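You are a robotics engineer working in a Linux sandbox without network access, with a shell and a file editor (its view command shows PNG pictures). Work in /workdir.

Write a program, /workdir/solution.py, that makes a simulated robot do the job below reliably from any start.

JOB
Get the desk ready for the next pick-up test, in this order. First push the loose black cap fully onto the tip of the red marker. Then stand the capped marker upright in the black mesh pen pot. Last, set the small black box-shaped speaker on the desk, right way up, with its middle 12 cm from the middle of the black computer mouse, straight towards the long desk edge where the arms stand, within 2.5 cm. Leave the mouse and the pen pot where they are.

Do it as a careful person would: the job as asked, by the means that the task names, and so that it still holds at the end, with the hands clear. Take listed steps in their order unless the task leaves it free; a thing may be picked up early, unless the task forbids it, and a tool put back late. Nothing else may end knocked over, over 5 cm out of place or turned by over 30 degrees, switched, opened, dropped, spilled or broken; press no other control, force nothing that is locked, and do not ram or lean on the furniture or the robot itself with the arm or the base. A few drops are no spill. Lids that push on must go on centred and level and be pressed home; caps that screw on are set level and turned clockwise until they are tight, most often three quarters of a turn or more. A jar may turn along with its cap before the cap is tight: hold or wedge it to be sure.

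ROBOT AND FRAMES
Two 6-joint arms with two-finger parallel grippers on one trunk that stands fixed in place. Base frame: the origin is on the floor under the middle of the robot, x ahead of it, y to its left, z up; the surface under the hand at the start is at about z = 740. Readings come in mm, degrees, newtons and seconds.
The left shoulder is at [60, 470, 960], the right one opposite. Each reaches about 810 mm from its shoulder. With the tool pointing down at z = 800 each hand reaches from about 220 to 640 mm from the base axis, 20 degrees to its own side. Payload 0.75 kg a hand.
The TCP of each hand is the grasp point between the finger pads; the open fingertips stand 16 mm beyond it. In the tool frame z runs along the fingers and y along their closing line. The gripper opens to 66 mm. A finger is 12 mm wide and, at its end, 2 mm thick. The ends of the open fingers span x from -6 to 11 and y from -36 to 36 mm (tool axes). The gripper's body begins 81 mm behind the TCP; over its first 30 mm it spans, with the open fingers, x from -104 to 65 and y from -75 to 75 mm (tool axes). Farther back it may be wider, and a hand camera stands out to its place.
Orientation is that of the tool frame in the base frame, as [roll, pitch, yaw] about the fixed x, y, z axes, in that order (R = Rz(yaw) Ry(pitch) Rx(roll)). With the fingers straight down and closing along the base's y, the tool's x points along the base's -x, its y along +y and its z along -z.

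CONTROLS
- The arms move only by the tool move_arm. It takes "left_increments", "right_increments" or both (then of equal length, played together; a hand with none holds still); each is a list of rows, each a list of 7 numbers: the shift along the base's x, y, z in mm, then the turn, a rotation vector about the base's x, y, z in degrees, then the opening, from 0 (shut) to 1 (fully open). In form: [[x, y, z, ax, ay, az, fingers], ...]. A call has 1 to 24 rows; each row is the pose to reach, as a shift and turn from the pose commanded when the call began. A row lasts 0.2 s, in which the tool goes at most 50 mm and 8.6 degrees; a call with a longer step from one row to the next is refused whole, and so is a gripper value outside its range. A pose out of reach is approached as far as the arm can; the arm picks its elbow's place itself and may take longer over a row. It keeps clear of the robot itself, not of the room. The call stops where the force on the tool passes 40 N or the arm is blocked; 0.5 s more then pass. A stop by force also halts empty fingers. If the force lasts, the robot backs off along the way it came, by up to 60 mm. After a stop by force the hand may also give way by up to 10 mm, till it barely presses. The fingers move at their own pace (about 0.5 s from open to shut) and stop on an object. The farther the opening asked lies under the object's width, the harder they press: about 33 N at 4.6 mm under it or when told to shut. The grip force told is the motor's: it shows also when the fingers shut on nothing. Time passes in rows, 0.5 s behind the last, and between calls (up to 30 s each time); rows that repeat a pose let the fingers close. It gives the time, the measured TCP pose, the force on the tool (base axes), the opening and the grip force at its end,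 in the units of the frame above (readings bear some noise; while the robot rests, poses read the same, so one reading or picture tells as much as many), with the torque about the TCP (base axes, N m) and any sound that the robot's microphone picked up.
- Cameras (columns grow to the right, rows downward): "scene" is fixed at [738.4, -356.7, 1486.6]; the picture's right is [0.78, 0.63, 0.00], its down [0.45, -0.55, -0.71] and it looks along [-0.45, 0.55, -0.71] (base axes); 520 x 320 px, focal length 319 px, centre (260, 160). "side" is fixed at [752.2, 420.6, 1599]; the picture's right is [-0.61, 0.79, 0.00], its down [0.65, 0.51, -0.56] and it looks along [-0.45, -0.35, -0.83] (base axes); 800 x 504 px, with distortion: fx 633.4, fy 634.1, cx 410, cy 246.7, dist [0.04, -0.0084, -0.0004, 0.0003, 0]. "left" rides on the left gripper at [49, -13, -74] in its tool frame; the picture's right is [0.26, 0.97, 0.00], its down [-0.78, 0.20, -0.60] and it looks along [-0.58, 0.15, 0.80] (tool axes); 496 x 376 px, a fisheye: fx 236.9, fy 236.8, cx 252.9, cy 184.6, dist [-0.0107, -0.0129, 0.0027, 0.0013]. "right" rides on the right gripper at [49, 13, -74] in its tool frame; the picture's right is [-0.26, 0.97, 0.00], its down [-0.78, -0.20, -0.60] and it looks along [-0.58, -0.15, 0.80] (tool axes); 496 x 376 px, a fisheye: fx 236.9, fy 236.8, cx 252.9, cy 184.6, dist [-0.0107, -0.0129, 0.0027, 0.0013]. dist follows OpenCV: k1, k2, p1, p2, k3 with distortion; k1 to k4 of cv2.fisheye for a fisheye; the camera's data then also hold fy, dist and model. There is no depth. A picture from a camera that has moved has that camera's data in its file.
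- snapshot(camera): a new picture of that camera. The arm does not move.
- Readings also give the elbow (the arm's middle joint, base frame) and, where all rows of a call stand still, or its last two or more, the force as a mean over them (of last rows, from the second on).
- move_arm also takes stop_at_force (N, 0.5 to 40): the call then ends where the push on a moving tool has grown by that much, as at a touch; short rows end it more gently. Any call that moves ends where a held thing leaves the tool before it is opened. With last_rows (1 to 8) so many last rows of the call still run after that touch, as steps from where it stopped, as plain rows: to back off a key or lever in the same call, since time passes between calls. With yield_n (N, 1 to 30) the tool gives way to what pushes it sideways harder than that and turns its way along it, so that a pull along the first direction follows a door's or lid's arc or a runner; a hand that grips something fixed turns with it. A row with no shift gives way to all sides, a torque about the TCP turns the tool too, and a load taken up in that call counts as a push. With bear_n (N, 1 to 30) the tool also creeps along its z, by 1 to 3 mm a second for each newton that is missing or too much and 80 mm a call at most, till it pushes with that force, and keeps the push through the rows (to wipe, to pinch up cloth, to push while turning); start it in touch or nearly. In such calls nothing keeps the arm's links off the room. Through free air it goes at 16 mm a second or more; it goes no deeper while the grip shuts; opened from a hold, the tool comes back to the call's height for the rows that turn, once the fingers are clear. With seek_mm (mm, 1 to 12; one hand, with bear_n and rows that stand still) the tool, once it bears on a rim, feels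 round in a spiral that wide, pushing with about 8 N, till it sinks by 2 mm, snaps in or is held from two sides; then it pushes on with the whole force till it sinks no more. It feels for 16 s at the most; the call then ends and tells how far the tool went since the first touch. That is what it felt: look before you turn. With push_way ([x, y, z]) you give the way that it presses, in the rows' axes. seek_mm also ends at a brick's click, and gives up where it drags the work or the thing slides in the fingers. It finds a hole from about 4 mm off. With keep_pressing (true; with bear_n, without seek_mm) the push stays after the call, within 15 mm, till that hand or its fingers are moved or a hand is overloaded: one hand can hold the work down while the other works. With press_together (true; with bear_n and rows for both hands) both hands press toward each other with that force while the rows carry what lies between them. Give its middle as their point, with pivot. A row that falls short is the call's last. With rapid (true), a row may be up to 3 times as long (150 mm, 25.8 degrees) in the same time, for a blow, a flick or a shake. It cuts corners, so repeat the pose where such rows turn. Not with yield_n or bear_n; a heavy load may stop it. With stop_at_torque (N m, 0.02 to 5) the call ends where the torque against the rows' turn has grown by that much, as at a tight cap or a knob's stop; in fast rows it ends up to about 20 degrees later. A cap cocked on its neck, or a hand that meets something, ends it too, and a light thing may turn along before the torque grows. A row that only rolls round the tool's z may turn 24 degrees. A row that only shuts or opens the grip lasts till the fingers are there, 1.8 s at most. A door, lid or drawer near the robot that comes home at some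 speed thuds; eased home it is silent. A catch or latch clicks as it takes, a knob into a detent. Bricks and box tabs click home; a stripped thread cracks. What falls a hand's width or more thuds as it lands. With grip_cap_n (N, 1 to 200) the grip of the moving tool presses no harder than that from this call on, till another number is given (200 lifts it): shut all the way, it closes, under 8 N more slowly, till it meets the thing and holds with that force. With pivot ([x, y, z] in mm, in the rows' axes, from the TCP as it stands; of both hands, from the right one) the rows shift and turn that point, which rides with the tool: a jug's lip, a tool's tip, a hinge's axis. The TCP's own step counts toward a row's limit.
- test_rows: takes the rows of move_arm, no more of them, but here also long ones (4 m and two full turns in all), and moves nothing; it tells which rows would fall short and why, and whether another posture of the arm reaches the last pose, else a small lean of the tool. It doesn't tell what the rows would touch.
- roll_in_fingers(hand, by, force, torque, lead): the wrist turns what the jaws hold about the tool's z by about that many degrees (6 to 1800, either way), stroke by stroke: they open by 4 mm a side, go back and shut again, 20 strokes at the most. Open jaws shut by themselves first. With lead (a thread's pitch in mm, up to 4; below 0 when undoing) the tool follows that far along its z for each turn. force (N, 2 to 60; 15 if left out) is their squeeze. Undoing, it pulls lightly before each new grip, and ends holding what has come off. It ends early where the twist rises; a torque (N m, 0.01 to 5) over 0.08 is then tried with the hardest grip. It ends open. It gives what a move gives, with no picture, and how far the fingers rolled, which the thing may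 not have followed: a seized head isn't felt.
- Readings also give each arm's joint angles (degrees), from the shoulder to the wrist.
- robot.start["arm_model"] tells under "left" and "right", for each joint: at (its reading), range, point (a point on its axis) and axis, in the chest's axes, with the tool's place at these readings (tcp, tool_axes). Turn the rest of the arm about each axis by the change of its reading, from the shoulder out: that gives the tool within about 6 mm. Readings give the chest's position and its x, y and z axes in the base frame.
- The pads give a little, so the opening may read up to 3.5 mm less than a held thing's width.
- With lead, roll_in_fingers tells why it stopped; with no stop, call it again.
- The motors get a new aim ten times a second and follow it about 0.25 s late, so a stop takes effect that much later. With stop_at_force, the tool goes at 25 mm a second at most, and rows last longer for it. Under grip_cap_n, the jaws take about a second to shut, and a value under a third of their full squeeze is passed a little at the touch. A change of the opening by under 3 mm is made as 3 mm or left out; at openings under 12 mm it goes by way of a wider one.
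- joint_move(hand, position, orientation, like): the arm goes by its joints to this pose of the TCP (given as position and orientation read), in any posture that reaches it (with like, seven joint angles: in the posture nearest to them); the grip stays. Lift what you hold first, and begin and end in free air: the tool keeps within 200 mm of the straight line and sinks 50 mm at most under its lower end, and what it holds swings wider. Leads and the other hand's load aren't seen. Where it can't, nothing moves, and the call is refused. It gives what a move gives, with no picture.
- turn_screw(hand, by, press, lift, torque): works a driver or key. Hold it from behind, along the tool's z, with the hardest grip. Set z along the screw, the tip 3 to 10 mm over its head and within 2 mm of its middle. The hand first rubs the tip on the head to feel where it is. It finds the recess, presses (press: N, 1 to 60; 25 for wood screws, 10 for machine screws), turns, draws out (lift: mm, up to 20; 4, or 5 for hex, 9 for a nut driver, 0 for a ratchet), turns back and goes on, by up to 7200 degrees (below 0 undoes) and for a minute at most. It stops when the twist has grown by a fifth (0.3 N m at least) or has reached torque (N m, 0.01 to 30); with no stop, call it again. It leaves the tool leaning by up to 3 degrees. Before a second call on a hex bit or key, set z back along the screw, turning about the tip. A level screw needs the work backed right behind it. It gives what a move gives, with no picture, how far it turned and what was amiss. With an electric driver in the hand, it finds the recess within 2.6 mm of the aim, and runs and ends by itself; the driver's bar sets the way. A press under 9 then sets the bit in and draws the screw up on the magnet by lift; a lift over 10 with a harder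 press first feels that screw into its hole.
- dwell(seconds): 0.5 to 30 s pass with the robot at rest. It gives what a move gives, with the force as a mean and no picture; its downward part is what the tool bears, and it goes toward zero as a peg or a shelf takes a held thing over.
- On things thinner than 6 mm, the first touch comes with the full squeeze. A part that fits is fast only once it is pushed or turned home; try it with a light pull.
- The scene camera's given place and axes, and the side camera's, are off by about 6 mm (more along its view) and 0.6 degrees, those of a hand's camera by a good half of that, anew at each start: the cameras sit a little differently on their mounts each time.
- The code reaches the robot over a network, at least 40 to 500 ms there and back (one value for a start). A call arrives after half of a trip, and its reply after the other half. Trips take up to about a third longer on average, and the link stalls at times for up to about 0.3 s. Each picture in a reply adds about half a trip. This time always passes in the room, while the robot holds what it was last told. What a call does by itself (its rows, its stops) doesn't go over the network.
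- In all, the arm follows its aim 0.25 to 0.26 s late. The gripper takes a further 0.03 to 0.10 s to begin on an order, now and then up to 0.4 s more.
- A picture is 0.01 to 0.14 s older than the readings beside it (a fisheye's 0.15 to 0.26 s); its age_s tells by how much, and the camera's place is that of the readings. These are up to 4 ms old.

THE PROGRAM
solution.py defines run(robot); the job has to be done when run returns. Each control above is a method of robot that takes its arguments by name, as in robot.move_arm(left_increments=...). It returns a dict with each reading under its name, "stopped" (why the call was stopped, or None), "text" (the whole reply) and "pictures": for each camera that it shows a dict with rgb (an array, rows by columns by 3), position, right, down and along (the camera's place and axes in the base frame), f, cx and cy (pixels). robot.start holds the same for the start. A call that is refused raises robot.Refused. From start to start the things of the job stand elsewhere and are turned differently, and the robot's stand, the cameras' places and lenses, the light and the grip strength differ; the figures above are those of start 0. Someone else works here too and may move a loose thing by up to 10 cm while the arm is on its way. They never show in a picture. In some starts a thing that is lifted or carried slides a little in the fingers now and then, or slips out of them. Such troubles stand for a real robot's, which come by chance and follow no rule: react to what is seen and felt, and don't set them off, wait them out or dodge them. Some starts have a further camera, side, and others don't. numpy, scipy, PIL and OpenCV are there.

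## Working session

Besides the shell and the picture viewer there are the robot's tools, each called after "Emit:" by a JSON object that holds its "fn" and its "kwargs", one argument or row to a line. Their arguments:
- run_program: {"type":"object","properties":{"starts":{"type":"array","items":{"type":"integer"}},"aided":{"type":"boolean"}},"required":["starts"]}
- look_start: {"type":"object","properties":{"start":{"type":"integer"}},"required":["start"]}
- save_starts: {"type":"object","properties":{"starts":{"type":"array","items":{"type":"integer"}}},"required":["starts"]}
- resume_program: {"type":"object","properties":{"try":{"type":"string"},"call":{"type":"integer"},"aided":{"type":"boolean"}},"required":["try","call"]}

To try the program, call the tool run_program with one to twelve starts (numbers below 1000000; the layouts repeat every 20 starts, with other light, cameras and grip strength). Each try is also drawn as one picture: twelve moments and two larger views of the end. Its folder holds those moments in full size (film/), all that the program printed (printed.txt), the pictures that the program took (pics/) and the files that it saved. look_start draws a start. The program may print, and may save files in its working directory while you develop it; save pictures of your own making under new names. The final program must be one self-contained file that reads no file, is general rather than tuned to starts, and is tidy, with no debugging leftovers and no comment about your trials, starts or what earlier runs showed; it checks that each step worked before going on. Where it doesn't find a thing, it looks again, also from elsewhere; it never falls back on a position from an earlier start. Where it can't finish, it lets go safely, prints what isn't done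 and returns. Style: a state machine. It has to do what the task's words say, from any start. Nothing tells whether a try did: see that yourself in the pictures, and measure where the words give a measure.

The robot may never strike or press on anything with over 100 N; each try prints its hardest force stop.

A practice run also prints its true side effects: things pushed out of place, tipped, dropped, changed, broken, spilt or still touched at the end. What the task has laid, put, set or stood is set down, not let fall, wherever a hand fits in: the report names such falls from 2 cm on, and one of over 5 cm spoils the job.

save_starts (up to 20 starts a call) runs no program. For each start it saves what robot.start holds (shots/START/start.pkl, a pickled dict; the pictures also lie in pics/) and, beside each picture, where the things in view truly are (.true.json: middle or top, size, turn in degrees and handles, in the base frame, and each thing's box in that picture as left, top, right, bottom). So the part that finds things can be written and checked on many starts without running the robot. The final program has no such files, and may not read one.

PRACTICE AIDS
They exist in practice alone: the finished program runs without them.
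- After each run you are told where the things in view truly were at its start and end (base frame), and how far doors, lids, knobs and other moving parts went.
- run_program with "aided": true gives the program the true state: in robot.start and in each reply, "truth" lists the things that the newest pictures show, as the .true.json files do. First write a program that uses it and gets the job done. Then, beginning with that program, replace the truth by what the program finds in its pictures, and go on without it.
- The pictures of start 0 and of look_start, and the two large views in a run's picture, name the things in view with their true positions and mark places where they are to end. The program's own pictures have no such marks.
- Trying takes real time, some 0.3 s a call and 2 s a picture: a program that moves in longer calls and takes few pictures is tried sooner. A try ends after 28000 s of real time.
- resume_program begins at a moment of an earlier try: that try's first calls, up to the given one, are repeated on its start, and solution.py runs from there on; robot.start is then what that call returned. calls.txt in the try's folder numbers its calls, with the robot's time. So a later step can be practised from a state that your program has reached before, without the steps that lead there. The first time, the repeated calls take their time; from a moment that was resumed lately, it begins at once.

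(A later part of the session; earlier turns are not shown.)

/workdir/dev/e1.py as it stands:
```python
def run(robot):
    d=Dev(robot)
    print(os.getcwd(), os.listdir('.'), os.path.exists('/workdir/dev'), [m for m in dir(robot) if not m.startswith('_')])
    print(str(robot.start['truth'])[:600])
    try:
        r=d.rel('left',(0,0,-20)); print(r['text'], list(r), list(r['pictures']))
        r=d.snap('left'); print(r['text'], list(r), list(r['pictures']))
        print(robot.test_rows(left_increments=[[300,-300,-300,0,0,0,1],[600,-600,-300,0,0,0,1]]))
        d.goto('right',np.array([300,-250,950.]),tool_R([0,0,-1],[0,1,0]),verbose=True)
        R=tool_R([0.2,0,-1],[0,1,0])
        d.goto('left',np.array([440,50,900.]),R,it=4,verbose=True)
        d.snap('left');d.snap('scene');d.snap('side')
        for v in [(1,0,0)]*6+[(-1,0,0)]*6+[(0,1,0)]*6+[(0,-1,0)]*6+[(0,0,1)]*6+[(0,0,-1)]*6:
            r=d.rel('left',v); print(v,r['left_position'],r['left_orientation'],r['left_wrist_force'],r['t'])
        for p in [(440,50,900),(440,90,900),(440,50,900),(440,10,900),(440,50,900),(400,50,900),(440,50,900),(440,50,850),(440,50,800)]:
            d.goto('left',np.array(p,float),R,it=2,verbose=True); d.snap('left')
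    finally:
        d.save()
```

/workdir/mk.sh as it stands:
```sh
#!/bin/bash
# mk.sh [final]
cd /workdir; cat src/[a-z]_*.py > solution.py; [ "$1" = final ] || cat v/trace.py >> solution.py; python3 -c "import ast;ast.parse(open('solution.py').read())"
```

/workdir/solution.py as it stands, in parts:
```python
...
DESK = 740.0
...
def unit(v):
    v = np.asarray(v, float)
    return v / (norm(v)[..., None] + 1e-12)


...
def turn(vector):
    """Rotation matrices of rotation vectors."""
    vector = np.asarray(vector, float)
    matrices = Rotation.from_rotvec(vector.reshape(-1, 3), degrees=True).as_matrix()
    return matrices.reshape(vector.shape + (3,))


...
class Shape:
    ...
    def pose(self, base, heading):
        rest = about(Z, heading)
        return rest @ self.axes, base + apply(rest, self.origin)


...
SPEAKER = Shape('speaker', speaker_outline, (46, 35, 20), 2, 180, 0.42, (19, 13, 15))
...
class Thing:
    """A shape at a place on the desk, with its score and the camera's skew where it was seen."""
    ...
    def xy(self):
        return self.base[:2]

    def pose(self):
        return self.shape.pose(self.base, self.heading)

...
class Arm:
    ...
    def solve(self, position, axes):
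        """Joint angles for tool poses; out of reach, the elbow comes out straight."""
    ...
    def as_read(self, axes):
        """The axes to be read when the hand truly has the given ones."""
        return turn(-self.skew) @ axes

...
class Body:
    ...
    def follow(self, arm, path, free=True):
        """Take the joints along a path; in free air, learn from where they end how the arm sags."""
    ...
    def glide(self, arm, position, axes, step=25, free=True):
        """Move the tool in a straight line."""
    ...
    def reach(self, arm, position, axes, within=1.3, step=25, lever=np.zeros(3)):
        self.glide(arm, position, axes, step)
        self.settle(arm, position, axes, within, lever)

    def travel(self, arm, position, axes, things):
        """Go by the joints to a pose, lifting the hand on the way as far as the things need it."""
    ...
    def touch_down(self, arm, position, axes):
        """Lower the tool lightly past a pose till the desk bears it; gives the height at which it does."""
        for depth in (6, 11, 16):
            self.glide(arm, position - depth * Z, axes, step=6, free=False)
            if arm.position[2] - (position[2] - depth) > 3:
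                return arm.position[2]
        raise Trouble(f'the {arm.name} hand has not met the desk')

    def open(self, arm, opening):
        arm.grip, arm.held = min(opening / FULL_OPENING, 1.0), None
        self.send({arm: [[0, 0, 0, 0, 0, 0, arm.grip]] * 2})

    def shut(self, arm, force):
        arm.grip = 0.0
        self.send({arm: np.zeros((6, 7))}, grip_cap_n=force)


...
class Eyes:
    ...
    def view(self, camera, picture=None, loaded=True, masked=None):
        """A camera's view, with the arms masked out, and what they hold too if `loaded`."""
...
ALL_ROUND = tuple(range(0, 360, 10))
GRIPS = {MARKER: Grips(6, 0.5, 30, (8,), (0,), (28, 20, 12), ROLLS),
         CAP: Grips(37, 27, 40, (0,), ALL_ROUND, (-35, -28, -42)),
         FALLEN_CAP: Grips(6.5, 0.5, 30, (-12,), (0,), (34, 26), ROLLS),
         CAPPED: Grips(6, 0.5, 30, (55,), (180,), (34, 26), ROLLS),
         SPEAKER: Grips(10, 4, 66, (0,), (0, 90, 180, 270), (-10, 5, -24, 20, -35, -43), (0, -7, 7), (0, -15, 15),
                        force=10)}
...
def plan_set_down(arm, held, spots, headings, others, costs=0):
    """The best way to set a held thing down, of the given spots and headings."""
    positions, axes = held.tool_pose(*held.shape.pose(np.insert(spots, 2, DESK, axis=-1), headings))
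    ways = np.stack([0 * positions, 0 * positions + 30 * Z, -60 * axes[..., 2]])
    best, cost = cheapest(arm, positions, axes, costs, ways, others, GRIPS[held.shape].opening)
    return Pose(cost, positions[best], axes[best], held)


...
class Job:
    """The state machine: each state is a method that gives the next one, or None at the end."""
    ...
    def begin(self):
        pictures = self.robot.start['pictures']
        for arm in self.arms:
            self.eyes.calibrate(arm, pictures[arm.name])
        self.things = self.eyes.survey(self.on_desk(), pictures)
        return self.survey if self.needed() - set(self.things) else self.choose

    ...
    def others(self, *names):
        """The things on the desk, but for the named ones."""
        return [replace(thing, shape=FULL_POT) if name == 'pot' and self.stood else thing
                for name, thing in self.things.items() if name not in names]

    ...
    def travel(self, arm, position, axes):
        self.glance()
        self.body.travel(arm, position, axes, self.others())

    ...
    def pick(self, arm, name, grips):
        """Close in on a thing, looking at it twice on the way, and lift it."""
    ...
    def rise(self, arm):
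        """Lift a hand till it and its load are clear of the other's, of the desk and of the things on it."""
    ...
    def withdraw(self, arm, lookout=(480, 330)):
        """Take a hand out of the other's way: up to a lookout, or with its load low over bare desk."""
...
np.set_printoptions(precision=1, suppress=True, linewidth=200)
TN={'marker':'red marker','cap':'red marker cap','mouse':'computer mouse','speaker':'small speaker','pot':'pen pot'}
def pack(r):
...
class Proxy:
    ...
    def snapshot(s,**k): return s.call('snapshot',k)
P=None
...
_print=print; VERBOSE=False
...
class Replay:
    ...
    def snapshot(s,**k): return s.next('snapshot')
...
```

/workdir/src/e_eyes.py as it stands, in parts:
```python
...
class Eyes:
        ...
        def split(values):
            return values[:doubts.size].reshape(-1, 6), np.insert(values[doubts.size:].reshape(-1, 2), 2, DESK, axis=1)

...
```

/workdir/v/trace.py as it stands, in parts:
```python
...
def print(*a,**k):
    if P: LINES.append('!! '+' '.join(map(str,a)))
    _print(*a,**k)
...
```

View /workdir/v/a.png

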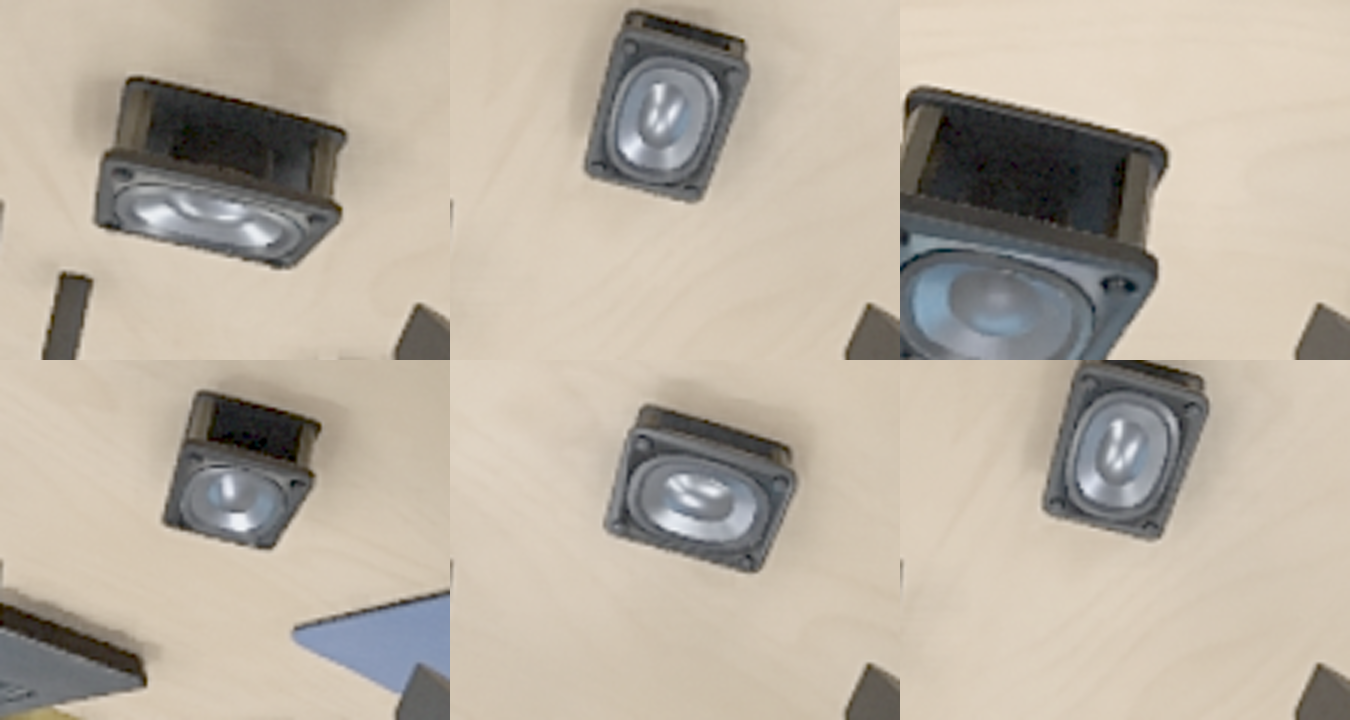

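```bash
cd /workdir; cat > dev/x5.py <<'E'
def exp(j):
    j.begin(); b=j.body; arm=j.arms[0]; rng=np.random.default_rng(int(j.things['mouse'].xy[0])); res={}; notes=[]
    j.eyes.cameras=['left']; j.withdraw(j.arms[1])
    def glance(): j.eyes.views={'left':j.eyes.view('left')}
    j.travel=lambda a,p,x:b.travel(a,p,x,j.others()); j.glance=glance
    tr=lambda:(np.array(P.T['small speaker']['centre']),P.T['small speaker']['yaw'],P.T['small speaker']['tilt'])
    V={'base':dict(clear=4),'tip':dict(clear=13,height=17),'mid':dict(clear=9,height=14),'post':dict(clear=1,places=(-17,17)),'short_tip':dict(clear=13,height=17,headings=(90,270))}
    for n in range(30):
        v=list(V)[n%5]; pitch=[-10,-28,-40][n//5%3]
        c,y,t=tr()
        if t>20: notes.append('tipped'); break
        j.things['speaker']=Thing(SPEAKER,np.r_[c[:2],DESK],y)
        g=replace(GRIPS[SPEAKER],**{**dict(pitches=(pitch,),headings=(0,180),force=200,rolls=(0,)),**V[v]})
        try:
            j.pick(arm,'speaker',g); held=arm.held
            spot=np.array([470 if pitch==-10 else 520,150.]); pose=plan_set_down(arm,held,np.tile(spot,(36,1)),np.array(ALL_ROUND),j.others(),rng.random(36)*3)
            b.travel(arm,pose.position+20*Z,arm.as_read(pose.axes),j.others()); b.reach(arm,pose.position+10*Z,arm.as_read(pose.axes),within=2)
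            axes=arm.as_read(pose.axes); h=b.touch_down(arm,pose.position,axes); home=np.append(pose.position[:2],h); b.glide(arm,home,axes,free=False)
            for k in range(7):
                w=arm.opening; c0,y0,t0=tr(); b.open(arm,w+14); c1,y1,t1=tr(); drag=abs((c1-c0)@arm.axes[:,1])
                res.setdefault(v,[]).append('X' if drag>5 else 'x' if drag>2.5 else '.')
                if drag>2.5:
                    b.open(arm,66); b.glide(arm,arm.position+14*Z,arm.axes,step=5); c2,_,t2=tr()
                    notes.append(f'{v} p{pitch} k{k} w{w:.1f} t{t0},{t1},{t2} d{drag:.0f} z{c0[2]-750:.0f},{c1[2]-750:.0f},{c2[2]-750:.0f}')
                    if c2[2]>753:
                        P.snapshot(camera='left'); notes[-1]+=f' pic{len(P.log)-1}'
                        for q in range(4):
                            b.glide(arm,home-4*Z,axes,step=6,free=False); b.shut(arm,200); b.open(arm,66); b.glide(arm,home+14*Z,axes,step=5)
                            if tr()[0][2]<752: notes[-1]+=f' freed{q}'; break
                    break
                if k==6: b.open(arm,66); break
                b.glide(arm,home+rng.normal(0,1,3)*[1.5,1.5,0.7]+Z,turn(rng.normal(0,2,3))@axes,free=False); b.shut(arm,200)
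                b.follow(arm,[arm.solve(home+10*Z,axes),arm.solve(home-1*Z,axes)],free=False)
            res[v].append(' ')
            b.glide(arm,arm.position-50*arm.axes[:,2],arm.axes)
        except Trouble as e:
            notes.append(f'{{{n} {v} p{pitch} {str(e)[:40]}}}')
            if arm.held: b.open(arm,66)
            j.rise(arm)
    for v in res: _print(v,''.join(res[v]))
    _print('; '.join(notes)); JOB.picks=[]
Job.run=exp
E
./mk.sh; cat dev/x5.py >> solution.py
```

```text
(no output)
```

Emit:
{"fn": "run_program", "kwargs": {
  "starts": [6,9],
  "aided": true
}}

```text
start 6: the program ran to its end; ended at 748 s after 472 calls; force stops 0; side effects: speaker is still touched; speaker does not stay where it was left; picture: runs/022_start6/film.png
truly, at the start (base frame, mm): red marker middle [413.0, 50.0, 746.0], turned -90.0 degrees; pen pot middle [291.0, 280.0, 789.0], turned -48.0 degrees; small speaker middle [495.0, 214.0, 750.0], turned 103.0 degrees; desk top [595.0, -300.0, 740.0], turned -90.0 degrees; computer mouse middle [641.0, -59.0, 760.0], turned -89.0 degrees; red marker cap middle [500.0, 30.0, 765.0], turned -90.0 degrees; main mouse button middle [667.0, -45.0, 763.0], turned to -0.0 degrees (shut 0.0, open 2.0); mouse mat middle [520.0, 370.0, 742.0], turned -87.0 degrees; menu mouse button middle [671.0, -70.0, 762.0], turned to -0.0 degrees (shut 0.0, open 2.0); scroll wheel middle [672.0, -57.0, 761.0], turned to -0.0 degrees (shut 0.0, open 360.0); small usb plug middle [592.0, -312.0, 772.0], turned -2.0 degrees; usb cable middle [665.0, -185.0, 747.0]
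truly, at the end (base frame, mm): red marker middle [413.0, 50.0, 746.0], turned -90.0 degrees; pen pot middle [291.0, 280.0, 789.0], turned -48.0 degrees; small speaker middle [485.0, 124.0, 825.0], turned -137.0 degrees; desk top [595.0, -300.0, 740.0], turned -90.0 degrees; computer mouse middle [641.0, -59.0, 760.0], turned -89.0 degrees; red marker cap middle [500.0, 30.0, 765.0], turned -90.0 degrees; main mouse button middle [667.0, -45.0, 763.0], turned to -0.0 degrees (shut 0.0, open 2.0); scroll wheel middle [672.0, -57.0, 761.0], turned to -0.0 degrees (shut 0.0, open 360.0); menu mouse button middle [671.0, -70.0, 762.0], turned to -0.0 degrees (shut 0.0, open 2.0); mouse mat middle [520.0, 370.0, 742.0], turned -87.0 degrees; space key middle [823.0, 101.0, 760.0], slid to -0.0 (shut 0.0, open 2.0); alt key middle [822.0, 165.0, 760.0], slid to -0.0 (shut 0.0, open 2.0); laptop middle [827.0, 93.0, 750.0], turned -89.0 degrees; menu key middle [822.0, 184.0, 760.0], slid to -0.0 (shut 0.0, open 2.0); usb cable middle [665.0, -185.0, 747.0]; second alt key middle [825.0, 37.0, 760.0], slid to -0.0 (shut 0.0, open 2.0)
truly, parts that move: main mouse button turns from 0 (shut) to 2 (open) degrees: -0 at the start, -0 to -0 on the way, -0 at the end; menu mouse button turns from 0 (shut) to 2 (open) degrees: -0 at the start, -0 to -0 on the way, -0 at the end; scroll wheel turns from 0 (shut) to 360 (open) degrees: -0 at the start, -0 to -0 on the way, -0 at the end; board usb socket slides from 0 (shut) to 0 (open) mm: 0 at the start, 0 to 0 on the way, 0 at the end; board power socket slides from 0 (shut) to 0 (open) mm: 0 at the start, 0 to 0 on the way, 0 at the end; second charger bay slides from 0 (shut) to 0 (open) mm: -0 at the start, -0 to -0 on the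 way, -0 at the end; ctrl key slides from 0 (shut) to 2 (open) mm: -0 at the start, -0 to -0 on the way, -0 at the end; fn key slides from 0 (shut) to 2 (open) mm: -0 at the start, -0 to -0 on the way, -0 at the end
base ....... ....X ...X 
tip ....... 
mid ....... ...X X 
post ....... ....... 
short_tip .x ....... 
short_tip p-10 k1 w0.0 t0,0,0 d4 z0,0,0; base p-28 k4 w33.5 t2,4,0 d7 z2,1,0; {6 tip p-28 the speaker has slipped out of the left }; mid p-28 k3 w33.5 t4,3,0 d7 z1,1,0; base p-40 k3 w33.5 t1,1,1 d7 z0,0,9 pic409; {11 tip p-40 the speaker is not where it was}; mid p-40 k0 w33.5 t19,19,19 d7 z35,36,59 pic454; tipped
473 calls, picks [] pecks 0

start 9: the program ran to its end; ended at 7 s after 1 calls; force stops 0; side effects: none; picture: runs/022_start9/film.png
truly, at the start (base frame, mm): red marker middle [413.0, -50.0, 746.0], turned -90.0 degrees; pen pot middle [267.0, 40.0, 789.0], turned 10.0 degrees; small speaker middle [570.0, -69.0, 750.0], turned -155.0 degrees; desk top [595.0, -400.0, 740.0], turned -90.0 degrees; computer mouse middle [617.0, -145.0, 760.0], turned -89.0 degrees; red marker cap middle [500.0, -70.0, 765.0], turned -90.0 degrees; small usb plug middle [592.0, -412.0, 772.0], turned -2.0 degrees; menu mouse button middle [647.0, -157.0, 762.0], turned to -0.0 degrees (shut 0.0, open 2.0); main mouse button middle [643.0, -132.0, 763.0], turned to -0.0 degrees (shut 0.0, open 2.0); scroll wheel middle [648.0, -144.0, 761.0], turned to -0.0 degrees (shut 0.0, open 360.0); usb cable middle [665.0, -285.0, 747.0]
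truly, at the end (base frame, mm): red marker middle [413.0, -50.0, 746.0], turned -90.0 degrees; pen pot middle [267.0, 40.0, 789.0], turned 10.0 degrees; small speaker middle [570.0, -69.0, 750.0], turned -155.0 degrees; desk top [595.0, -400.0, 740.0], turned -90.0 degrees; computer mouse middle [617.0, -145.0, 760.0], turned -89.0 degrees; small usb plug middle [592.0, -412.0, 772.0], turned -2.0 degrees; first signal lead middle [534.0, -620.0, 779.0]; red marker cap middle [500.0, -70.0, 765.0], turned -90.0 degrees; wide tape strip middle [551.0, -576.0, 740.0], turned -90.0 degrees; plain tape flag middle [578.0, -602.0, 781.0], turned -107.0 degrees; green circuit board middle [626.0, -493.0, 769.0], turned -92.0 degrees; round power plug middle [645.0, -434.0, 774.0], turned -2.0 degrees; second board lead middle [629.0, -574.0, 812.0]; wired breadboard middle [526.0, -644.0, 744.0], turned -70.0 degrees; first board lead middle [640.0, -557.0, 801.0]
truly, parts that move: menu mouse button turns from 0 (shut) to 2 (open) degrees: -0 at the start, -0 to -0 on the way, -0 at the end; main mouse button turns from 0 (shut) to 2 (open) degrees: -0 at the start, -0 to -0 on the way, -0 at the end; scroll wheel turns from 0 (shut) to 360 (open) degrees: -0 at the start, -0 to -0 on the way, -0 at the end
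{0 base p-10 the hand cannot get at the speaker}; {1 tip p-10 the hand cannot get at the speaker}; {2 mid p-10 the hand cannot get at the speaker}; {3 post p-10 the hand cannot get at the speaker}; {4 short_tip p-10 the hand cannot get at the speaker}; {5 base p-28 the hand cannot get at the speaker}; {6 tip p-28 the hand cannot get at the speaker}; {7 mid p-28 the hand cannot get at the speaker}; {8 post p-28 the hand cannot get at the speaker}; {9 short_tip p-28 the hand cannot get at the speaker}; {10 base p-40 the hand cannot get at the speaker}; {11 tip p-40 the hand cannot get at the speaker}; {12 mid p-40 the hand cannot get at the speaker}; {13 post p-40 the hand cannot get at the speaker}; {14 short_tip p-40 the hand cannot get at the speaker}; {15 base p-10 the hand cannot get at the speaker}; {16 tip p-10 the hand cannot get at the speaker}; {17 mid p-10 the hand cannot get at the speaker}; {18 post p-10 the hand cannot get at the speaker}; {19 short_tip p-10 the hand cannot get at the speaker}; {20 base p-28 the hand cannot get at the speaker}; {21 tip p-28 the hand cannot get at the speaker}; {22 mid p-28 the hand cannot get at the speaker}; {23 post p-28 the hand cannot get at the speaker}; {24 short_tip p-28 the hand cannot get at the speaker}; {25 base p-40 the hand cannot get at the speaker}; {26 tip p-40 the hand cannot get at the speaker}; {27 mid p-40 the hand cannot get at the speaker}; {28 post p-40 the hand cannot get at the speaker}; {29 short_tip p-40 the hand cannot get at the speaker}
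2 calls, picks [] pecks 0
```

```bash
cd /workdir; ls runs/022_start6/pics | sort -n | tail -14 | tr '\n' ' '; python3 - <<'E'
import cv2,glob,numpy as np
fs=sorted(glob.glob('runs/022_start6/pics/*_left.png'),key=lambda f:int(f.split('/')[-1].split('_')[0]))
ims=[]
for k in (-6,-5,-3,-1):
    print(fs[k])
    im=cv2.imread(fs[k]).astype(np.float32)/255
    im=(im**0.5*255).astype(np.uint8)[100:280,150:370]
    ims.append(cv2.resize(im,None,fx=2.5,fy=2.5,interpolation=cv2.INTER_CUBIC))
cv2.imwrite('v/a.png',np.vstack([np.hstack(ims[:2]),np.hstack(ims[2:])]))
E
```

```text
421_left.json 421_left.png 423_left.json 423_left.png 457_left.json 457_left.png 477_left.json 477_left.png 479_left.json 479_left.png 481_left.json 481_left.png 504_left.json 504_left.png runs/022_start6/pics/423_left.png
runs/022_start6/pics/457_left.png
runs/022_start6/pics/479_left.png
runs/022_start6/pics/504_left.png
```

View /workdir/v/a.png

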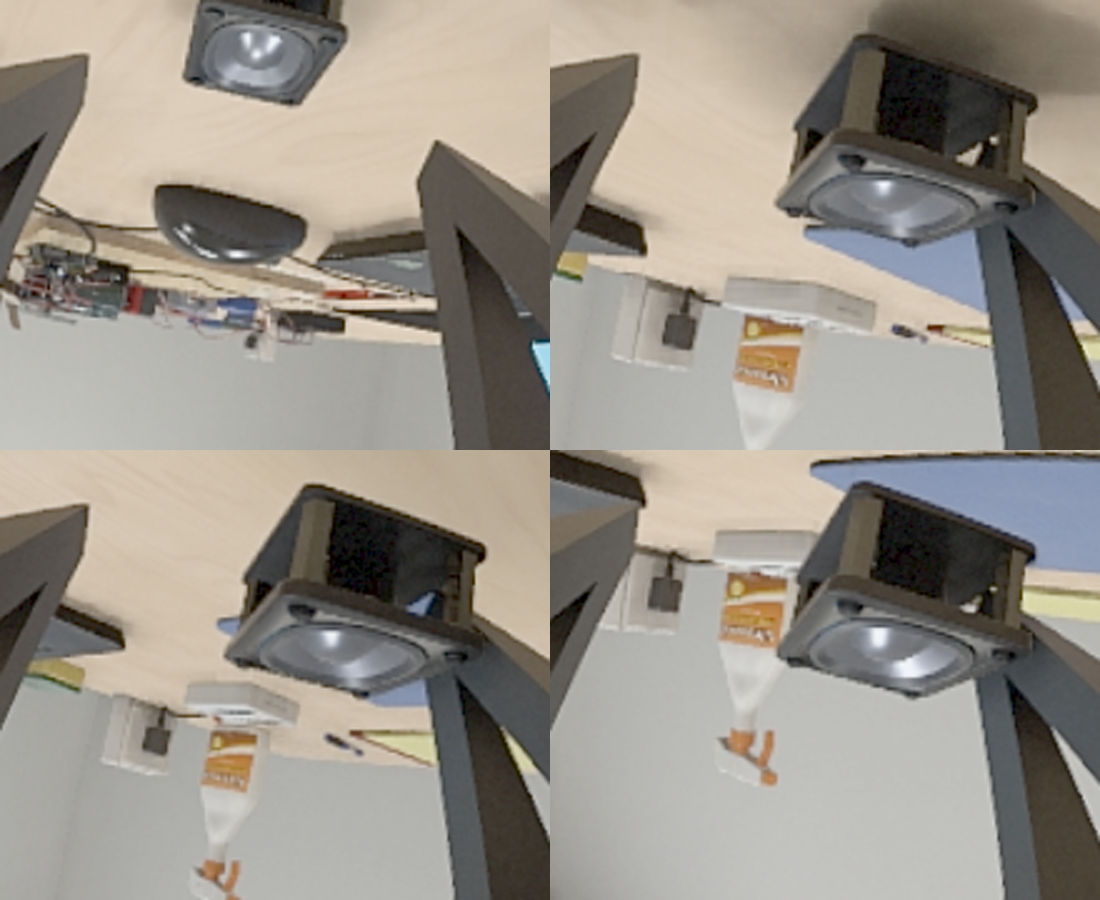

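```bash
cd /workdir; cat > dev/x6.py <<'E'
def exp(j):
    j.begin(); b=j.body; arm=j.arms[0]; rng=np.random.default_rng(int(j.things['mouse'].xy[0]*100)); notes=[]; cycles=0; drags=0; firm=0
    j.eyes.cameras=['left']; j.withdraw(j.arms[1])
    def glance(): j.eyes.views={'left':j.eyes.view('left')}
    j.travel=lambda a,p,x:b.travel(a,p,x,j.others()); j.glance=glance
    tr=lambda:(np.array(P.T['small speaker']['centre']),P.T['small speaker']['yaw'],P.T['small speaker']['tilt'])
    F=lambda:P.last['left_wrist_force'][2]
    def method(m,home,axes,held,w,side):
        base=home+axes@held.origin; across=axes[:,1]; along=unit(np.cross(across,Z))
        def go(rot,depth,shift=0): R=turn(rot); b.glide(arm,base+R@(home-base)-depth*Z+shift,R@axes,step=8,free=False)
        b.open(arm,w+8); go([0,0,0],3)
        if m=='P': go([0,0,0],25); f=F()
        if m=='R': go(-side*18*along,10); f=F()
        if m=='r': go(side*18*along,10); f=F()
        if m=='T': go(22*across,10); f=F()
        if m=='t': go(-22*across,10); f=F()
        if m=='Y': go([0,0,0],14); go(25*Z,14); go(-25*Z,14); f=F()
        b.open(arm,66); go([0,0,0],0); go([0,0,0],-16)
        return f
    for n in range(200):
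        if len(P.log)>2600: break
        pitch=[-28,-40][n%2]
        c,y,t=tr()
        if t>20 or c[2]>755: notes.append('tipped'); break
        j.things['speaker']=Thing(SPEAKER,np.r_[c[:2],DESK],y)
        g=replace(GRIPS[SPEAKER],pitches=(pitch,),headings=(0,180),force=200,rolls=(0,),clear=5)
        try:
            j.pick(arm,'speaker',g); held=arm.held
            spot=np.array([520,150.]); pose=plan_set_down(arm,held,np.tile(spot,(36,1)),np.array(ALL_ROUND),j.others(),rng.random(36)*3)
            b.reach(arm,pose.position+14*Z,arm.as_read(pose.axes),within=2)
            axes=arm.as_read(pose.axes); h=b.touch_down(arm,pose.position,axes); home=np.append(pose.position[:2],h); b.glide(arm,home,axes,free=False)
            for k in range(16):
                w=arm.opening; c0,y0,t0=tr(); b.open(arm,w+14); c1,y1,t1=tr(); drag=(c1-c0)@arm.axes[:,1]; cycles+=1
                if abs(drag)>2.5:
                    drags+=1; b.open(arm,66); b.glide(arm,arm.position+14*Z,arm.axes,step=5); c2,_,t2=tr()
                    if c2[2]>753:
                        s=f'p{pitch}k{k}{"+" if drag>0 else "-"}:'; firm+=1
                        for q in range(12):
                            m='PRTrtY'[(firm+q)%6]; f=method(m,home,axes,held,w,np.sign(drag)); s+=f'{m}{f:.0f}'
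                            if tr()[0][2]<752: s+='!'; break
                        notes.append(s)
                    break
                if k==15: b.open(arm,66); break
                b.glide(arm,home+rng.normal(0,1,3)*[1.5,1.5,0.7]+Z,turn(rng.normal(0,2,3))@axes,free=False); b.shut(arm,200)
                if arm.opening<25: b.open(arm,66); break
                b.follow(arm,[arm.solve(home+10*Z,axes),arm.solve(home-1*Z,axes)],free=False)
            b.glide(arm,arm.position-50*arm.axes[:,2],arm.axes)
        except Trouble as e:
            notes.append(f'{{{str(e)[:30]}}}')
            if len(notes)>40: break
            if arm.held: b.open(arm,66)
            j.rise(arm)
    _print(cycles,drags,firm,' '.join(notes)); JOB.picks=[]
Job.run=exp
E
./mk.sh; cat dev/x6.py >> solution.py
```

```text
(no output)
```

Emit:
{"fn": "run_program", "kwargs": {
  "starts": [6,26],
  "aided": true
}}

```text
start 6: the program ran to its end; ended at 2556 s after 1723 calls; force stops 0; side effects: speaker is still touched; picture: runs/023_start6/film.png
truly, at the start (base frame, mm): red marker middle [413.0, 50.0, 746.0], turned -90.0 degrees; pen pot middle [291.0, 280.0, 789.0], turned -48.0 degrees; small speaker middle [495.0, 214.0, 750.0], turned 103.0 degrees; desk top [595.0, -300.0, 740.0], turned -90.0 degrees; computer mouse middle [641.0, -59.0, 760.0], turned -89.0 degrees; red marker cap middle [500.0, 30.0, 765.0], turned -90.0 degrees; main mouse button middle [667.0, -45.0, 763.0], turned to -0.0 degrees (shut 0.0, open 2.0); mouse mat middle [520.0, 370.0, 742.0], turned -87.0 degrees; menu mouse button middle [671.0, -70.0, 762.0], turned to -0.0 degrees (shut 0.0, open 2.0); scroll wheel middle [672.0, -57.0, 761.0], turned to -0.0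 degrees (shut 0.0, open 360.0); small usb plug middle [592.0, -312.0, 772.0], turned -2.0 degrees; usb cable middle [665.0, -185.0, 747.0]
truly, at the end (base frame, mm): red marker middle [413.0, 50.0, 746.0], turned -90.0 degrees; pen pot middle [291.0, 280.0, 789.0], turned -48.0 degrees; small speaker middle [515.0, 119.0, 775.0], turned 102.0 degrees; desk top [595.0, -300.0, 740.0], turned -90.0 degrees; computer mouse middle [641.0, -59.0, 760.0], turned -89.0 degrees; red marker cap middle [500.0, 30.0, 765.0], turned -90.0 degrees; main mouse button middle [667.0, -45.0, 763.0], turned to -0.0 degrees (shut 0.0, open 2.0); scroll wheel middle [672.0, -57.0, 761.0], turned to -0.0 degrees (shut 0.0, open 360.0); mouse mat middle [520.0, 370.0, 742.0], turned -87.0 degrees; menu mouse button middle [671.0, -70.0, 762.0], turned to -0.0 degrees (shut 0.0, open 2.0); alt key middle [822.0, 165.0, 760.0], slid to -0.0 (shut 0.0, open 2.0); space key middle [823.0, 101.0, 760.0], slid to -0.0 (shut 0.0, open 2.0); menu key middle [822.0, 184.0, 760.0], slid to -0.0 (shut 0.0, open 2.0); laptop middle [827.0, 93.0, 750.0], turned -89.0 degrees; fn key middle [821.0, 203.0, 760.0], slid to -0.0 (shut 0.0, open 2.0); ctrl key middle [821.0, 224.0, 760.0], slid to -0.0 (shut 0.0, open 2.0)
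truly, parts that move: main mouse button turns from 0 (shut) to 2 (open) degrees: -0 at the start, -0 to -0 on the way, -0 at the end; menu mouse button turns from 0 (shut) to 2 (open) degrees: -0 at the start, -0 to -0 on the way, -0 at the end; scroll wheel turns from 0 (shut) to 360 (open) degrees: -0 at the start, -0 to -0 on the way, -0 at the end; board usb socket slides from 0 (shut) to 0 (open) mm: 0 at the start, 0 to 0 on the way, 0 at the end; board power socket slides from 0 (shut) to 0 (open) mm: 0 at the start, 0 to 0 on the way, 0 at the end; second charger bay slides from 0 (shut) to 0 (open) mm: -0 at the start, -0 to -0 on the way, -0 at the end; first charger bay slides from 0 (shut) to 0 (open) mm: -0 at the start, -0 to -0 on the way, -0 at the end; ctrl key slides from 0 (shut) to 2 (open) mm: -0 at the start, -0 to -0 on the way, -0 at the end
250 18 5 {the left wrist cannot follow a} {the left wrist cannot follow a} {the left wrist cannot follow a} p-40k4-:R14! p-40k0-:T7r-1! {the left wrist cannot follow a} {the left wrist cannot follow a} {the left wrist cannot follow a} p-40k10+:r14t14Y-4P19R-2T7! {the left wrist cannot follow a} p-40k13-:t18! p-28k5-:Y0! {the left wrist cannot follow a} {the left wrist cannot follow a} {the left wrist cannot follow a} tipped
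1724 calls, picks [] pecks 0

start 26: the program ran to its end; ended at 2093 s after 1475 calls; force stops 2, the hardest at 40 N; side effects: speaker is still touched; picture: runs/023_start26/film.png
truly, at the start (base frame, mm): red marker middle [413.0, 50.0, 746.0], turned -90.0 degrees; pen pot middle [291.0, 280.0, 789.0], turned -48.0 degrees; small speaker middle [495.0, 214.0, 750.0], turned 103.0 degrees; desk top [595.0, -300.0, 740.0], turned -90.0 degrees; computer mouse middle [641.0, -58.0, 760.0], turned -89.0 degrees; red marker cap middle [500.0, 30.0, 765.0], turned -90.0 degrees; mouse mat middle [520.0, 370.0, 742.0], turned -87.0 degrees; main mouse button middle [667.0, -45.0, 763.0], turned to -0.0 degrees (shut 0.0, open 2.0); menu mouse button middle [671.0, -70.0, 762.0], turned to -0.0 degrees (shut 0.0, open 2.0); scroll wheel middle [672.0, -57.0, 761.0], turned to -0.0 degrees (shut 0.0, open 360.0); small usb plug middle [592.0, -312.0, 772.0], turned -2.0 degrees; usb cable middle [665.0, -185.0, 747.0]
truly, at the end (base frame, mm): red marker middle [413.0, 50.0, 746.0], turned -90.0 degrees; pen pot middle [280.0, 280.0, 789.0], turned -53.0 degrees; small speaker middle [526.0, 141.0, 775.0], turned -152.0 degrees; desk top [595.0, -300.0, 740.0], turned -90.0 degrees; computer mouse middle [641.0, -58.0, 760.0], turned -89.0 degrees; red marker cap middle [500.0, 30.0, 765.0], turned -90.0 degrees; mouse mat middle [520.0, 367.0, 742.0], turned -87.0 degrees; main mouse button middle [667.0, -45.0, 763.0], turned to -0.0 degrees (shut 0.0, open 2.0); scroll wheel middle [672.0, -57.0, 761.0], turned to -0.0 degrees (shut 0.0, open 360.0); menu mouse button middle [671.0, -70.0, 762.0], turned to -0.0 degrees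 (shut 0.0, open 2.0); alt key middle [822.0, 165.0, 760.0], slid to -0.0 (shut 0.0, open 2.0); menu key middle [822.0, 184.0, 760.0], slid to -0.0 (shut 0.0, open 2.0); space key middle [823.0, 101.0, 760.0], slid to -0.0 (shut 0.0, open 2.0); fn key middle [821.0, 203.0, 760.0], slid to -0.0 (shut 0.0, open 2.0); laptop middle [827.0, 94.0, 750.0], turned -89.0 degrees; ctrl key middle [821.0, 225.0, 760.0], slid to -0.0 (shut 0.0, open 2.0)
truly, parts that move: main mouse button turns from 0 (shut) to 2 (open) degrees: -0 at the start, -0 to -0 on the way, -0 at the end; menu mouse button turns from 0 (shut) to 2 (open) degrees: -0 at the start, -0 to -0 on the way, -0 at the end; scroll wheel turns from 0 (shut) to 360 (open) degrees: -0 at the start, -0 to -0 on the way, -0 at the end; second charger bay slides from 0 (shut) to 0 (open) mm: -0 at the start, -0 to -0 on the way, -0 at the end; first charger bay slides from 0 (shut) to 0 (open) mm: -0 at the start, -0 to -0 on the way, -0 at the end; ctrl key slides from 0 (shut) to 2 (open) mm: -0 at the start, -0 to -0 on the way, -0 at the end; fn key slides from 0 (shut) to 2 (open) mm: -0 at the start, -0 to -0 on the way, -0 at the end; menu key slides from 0 (shut) to 2 (open) mm: -0 at the start, -0 to -0 on the way, -0 at the end
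196 18 9 p-28k2+:R-3T6! {the left wrist cannot follow a} p-28k3-:T7! {the left wrist cannot follow a} p-40k0-:r11t14! p-28k0-:t9! {the left hand does not get to } {the speaker is not where it wa} {the speaker is not where it wa} {the speaker is not where it wa} {the speaker is not where it wa} {the speaker is not where it wa} {the speaker is not where it wa} {the speaker is not where it wa} {the speaker is not where it wa} {the speaker is not where it wa} {the speaker is not where it wa} {the speaker is not where it wa} {the speaker is not where it wa} {the speaker is not where it wa} {the speaker is not where it wa} {the speaker is not where it wa} {the speaker is not where it wa} {the speaker is not where it wa} {the speaker is not where it wa} {the speaker is not where it wa} {the speaker is not where it wa} {the speaker is not where it wa} {stopped in row 7 (left hand): } {the left wrist cannot follow a} p-40k4+:Y7! p-40k0-:P26! {the left wrist cannot follow a} p-40k14+:R11T4! p-28k7+:T6! {the left wrist cannot follow a} {the left wrist cannot follow a} {stopped in row 1 (left hand): } p-40k2+:r14t10! {the left wrist cannot follow a} {the left wrist cannot follow a}
1476 calls, picks [] pecks 0
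```

```bash
cd /workdir; cat src/c_vision.py
```

```text
# ---------------------------------------------------------------- vision

def camera_pose(picture):
    return frame(picture['right'], np.array(picture['down'], float)), np.array(picture['position'], float)


class View:
    """One picture, as maps of what is black, what is red and what the robot does not hide.

    The camera may truly be turned about `pivot`; `skew` is the best guess of that turn.
    """

    def __init__(self, picture, shift=np.zeros(3), pivot=None, skew=np.zeros(3), doubt=0.0):
        self.axes, eye = camera_pose(picture)
        self.eye = eye + shift
        self.focal = np.array([picture['f'], picture.get('fy', picture['f'])], float)
        self.centre = np.array([picture['cx'], picture['cy']], float)
        self.fisheye = picture.get('model') == 'fisheye'
        self.dist = np.array(picture.get('dist', np.zeros(5)), float)
        self.pivot = self.eye if pivot is None else pivot
        self.skew, self.doubt = skew, doubt
        rgb = cv2.GaussianBlur(np.asarray(picture['rgb'], np.float32), (0, 0), 0.6)
        red, green, blue = np.moveaxis(rgb, -1, 0)
        value = rgb.max(-1)
        redness = (red - np.maximum(green, blue)) / (red + green + 25)
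        wood = (red > 1.12 * blue) & (redness < 0.22) & (value > 0.55 * np.percentile(value, 97))
        bright, tint = (np.median(value[wood]), np.median(redness[wood])) if wood.sum() > 500 else (190.0, 0.08)
        self.maps = [np.clip((0.72 - value / bright) / 0.42, 0, 1), np.clip((redness - tint - 0.07) / 0.28, 0, 1)]
        self.open = np.zeros(value.shape, np.float32)
        self.open[1:-1, 1:-1] = 1
        if self.fisheye:
            rows, columns = np.indices(value.shape)
            self.open[np.hypot(columns - self.centre[0], rows - self.centre[1]) > 1.03 * self.focal[0]] = 0

    def project(self, points):
        v = (points - self.eye) @ self.axes
        k = self.dist
        if self.fisheye:
            radius = np.hypot(v[..., 0], v[..., 1]) + 1e-9
            angle = np.arctan2(radius, v[..., 2])
            a = np.minimum(angle, 1.4) ** 2
            flat = v[..., :2] * (angle * (1 + a * (k[0] + a * (k[1] + a * (k[2] + a * k[3])))) / radius)[..., None]
        else:
            x, y = np.moveaxis(v[..., :2] / np.maximum(v[..., 2:], 1), -1, 0)
            r = np.minimum(x * x + y * y, 2)
            gain = 1 + r * (k[0] + r * (k[1] + r * k[4]))
            flat = np.stack([x * gain + 2 * k[2] * x * y + k[3] * (r + 2 * x * x),
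                             y * gain + k[2] * (r + 2 * y * y) + 2 * k[3] * x * y], -1)
        return flat * self.focal + self.centre

    def unskew(self, axes, origin, skew):
        """Where a true pose appears to be, if the camera is truly turned by `skew`."""
        back = turn(-skew)
        return back @ axes, self.pivot + apply(back, origin - self.pivot)

    def hide(self, centres, radii):
        """Mark what lies behind these spheres as not seen."""
        depths = (centres - self.eye) @ self.axes[:, 2]
        ranges = norm(centres - self.eye)
        for pixel, radius, depth, far in zip(self.project(centres), radii, depths, ranges):
            if depth > 0.3 * far and far > 1.5 * radius:
                size = self.focal[0] * radius / (far if self.fisheye else depth)
                cv2.circle(self.open, (int(pixel[0]), int(pixel[1])), int(size + 1.5), 0, -1)

    @staticmethod
    def read(image, pixels):
        return map_coordinates(image, [pixels[..., 1], pixels[..., 0]], order=1)

    def colour_at(self, colours, pixels):
        """Each outline point's own colour; the points run along the second last axis of `pixels`."""
        values = np.zeros(pixels.shape[:-1])
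        for colour in np.unique(colours):
            values[..., colours == colour] = self.read(self.maps[colour], pixels[..., colours == colour, :])
        return values

    def across(self, points, normals):
        """Pixels of outline points, the outward way in the picture, and the pixels per mm."""
        pixels = self.project(points)
        return pixels, unit(self.project(points + 0.1 * normals) - pixels), self.focal[0] / norm(points - self.eye)

    def match(self, points, normals, colours, band):
        """How well outlines part the colour within them from its lack without: 1 at best."""
        pixels, outward, scale = self.across(points, normals)
        step = outward * np.maximum(band * scale, 1.0)[..., None]
        inner, outer = pixels - 0.8 * step, pixels + 1.3 * step
        seen = self.read(self.open, inner) * self.read(self.open, outer)
        contrast = self.colour_at(colours, inner) - self.colour_at(colours, outer)
        return (seen * contrast).sum(-1) / np.maximum(seen.sum(-1), 0.7 * len(colours))

    def edges(self, points, normals, colours, reach):
        """For outline points: pixel, outward way, how far out the colour's edge lies, and its strength."""
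        pixels, outward, scale = self.across(points, normals)
        reach = max(2.0, reach * np.median(scale))
        steps = np.arange(-int(reach) - 3, int(reach) + 3.1, 0.5)
        lines = pixels + steps[:, None, None] * outward
        fall = -np.gradient(self.colour_at(colours, lines), axis=0) * (self.read(self.open, lines) > 0.9)
        smooth = cv2.GaussianBlur(fall, (1, 9), 0, sigmaY=1.5)
        best = np.argmax(smooth * np.exp(-0.7 * (steps[:, None] / reach) ** 2), axis=0)
        near = np.maximum(fall, 0) * (abs(steps[:, None] - steps[best]) < 2.1)
        strength = near.sum(0)
        offset = (near * steps[:, None]).sum(0) / (strength + 1e-9)
        usable = self.read(self.open, pixels) * self.read(self.open, pixels + offset[:, None] * outward)
        return pixels, outward, offset, np.clip((strength - 0.2) / 0.4, 0, 1) * (usable > 0.9)


def placed(view, outline, axes, origin):
    """An outline in the base frame; of many poses, the rim that the middle one shows is used for all."""
    middle = axes.size // 18
    points, normals, colours = outline((view.eye - origin.reshape(-1, 3)[middle]) @ axes.reshape(-1, 3, 3)[middle])
    return points @ inverse(axes) + origin[..., None, :], normals @ inverse(axes), colours


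@dataclass
class Sight:
    """An outline in a view, with the function that turns parameters into its axes and origin."""
    view: View
    outline: object
    pose: object

    def score(self, values, band=1.8):
        return self.view.match(*placed(self.view, self.outline, *self.pose(values)), band)


def search(sights, prior, spread, count=1200):
    """The parameters that fit best, of many drawn ever more narrowly from their covariance."""
    random, root = np.random.default_rng(0), np.linalg.cholesky(spread)
    best = np.zeros(len(prior))
    for width in (1.4, 0.7, 0.3):
        draws = best + width * random.normal(size=(count, len(prior)))
        draws[count // 2] = best
        scores = sum(sight.score(prior + draws @ root.T, 1.5 + width) for sight in sights)
        best = draws[np.argmax(scores - 0.002 * dot(draws, draws))]
    return prior + root @ best


def fit(sights, prior, spread, first=None, reaches=(6, 4, 3, 2, 1.5, 1.5)):
    """Adjust parameters till the outlines lie on the pictures' edges; gives them and their covariance."""
    count, extra = len(prior), len(sights)
    values = np.array(prior if first is None else first, float)
    stiffness = 4 * np.eye(count + extra)
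    stiffness[:count, :count] = np.linalg.inv(spread)
    nudges = 0.01 * np.vstack([np.zeros(count), np.eye(count)])
    for reach in reaches:
        parts = []
        for sight, blur in zip(sights, np.eye(extra)):
            points, normals, colours = placed(sight.view, sight.outline, *sight.pose(values + nudges))
            pixels, outward, offset, weight = sight.view.edges(points[0], normals[0], colours, reach)
            slopes = dot(sight.view.project(points[1:]) - pixels, outward).T / 0.01
            parts.append((np.hstack([slopes, np.tile(blur, (len(slopes), 1))]), offset, weight))
        slopes, offset, weight = joined(*parts)
        pull = stiffness @ np.append(prior - values, np.zeros(extra))
        step = np.zeros(count + extra)
        for softness in (2 * reach, reach, 0.7 * reach, 0.7 * reach):
            trust = 0.7 * weight / (1 + ((offset - slopes @ step) / softness) ** 2) ** 2
            normal = slopes.T @ (slopes * trust[:, None]) + stiffness
            step = np.linalg.solve(normal, slopes.T @ (trust * offset) + pull)
        values += step[:count]
    return values, np.linalg.inv(normal)[:count, :count]


def refine(view, thing, within=None):
    """Fit a thing's place, heading and height, and the camera's skew, to one view.

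    With `within`, the thing is known to be about that near to the given place, and is searched for there.
    """
    shape = thing.shape
    sight = Sight(view, shape.outline, lambda v: view.unskew(*shape.pose(v[..., :3], v[..., 3]), v[..., 4:]))
    doubt = np.array([within or 80, within or 80, 1.1 * view.doubt, 6 if within else 30, *[view.doubt] * 3]) + 0.01
    prior = np.r_[thing.xy, DESK, thing.heading, view.skew], np.diag(doubt ** 2)
    values, _ = fit([sight], *prior, search([sight], *prior) if within else None)
    return Thing(shape, values[:3], values[3] if shape.period else 0.0, float(sight.score(values)), values[4:])


def find(view, shape, area=WORK_AREA, count=3):
    """The places within an area where a shape fits one view best, the best first."""
    spots = grid(*[np.arange(low, high, 5) for low, high in area.T], [DESK])
    tiles = (spots[:, :2] - area[0]) // 100 @ [1, 100]
    colour = view.maps[shape.colour] * view.open
    trials = []
    for heading in np.arange(0, shape.period or 1, 10 if shape.size[0] > 120 else 15):
        probes = view.unskew(np.eye(3), spots + about(Z, heading) @ shape.probe, view.skew)[1]
        likely = view.read(colour, view.project(probes)) > 0.4
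        for tile in np.unique(tiles[likely]):
            bases = spots[likely & (tiles == tile)]
            poses = view.unskew(*shape.pose(bases, np.full(len(bases), heading)), view.skew)
            points, normals, colours = placed(view, shape.outline, *poses)
            scores = view.match(points[:, ::2], normals[:, ::2], colours[::2], 3.5)
            trials += [Thing(shape, bases[k], heading, scores[k]) for k in np.argsort(-scores)[:3]]
    seeds = []
    for trial in best_first(trials):
        if trial.score > 0.15 and len(seeds) < count and not any(trial.near(seed, 20, 50) for seed in seeds):
            seeds.append(trial)
    return best_first(refine(view, seed) for seed in seeds)


def best_first(things):
    return sorted(things, key=lambda thing: -thing.score)
```

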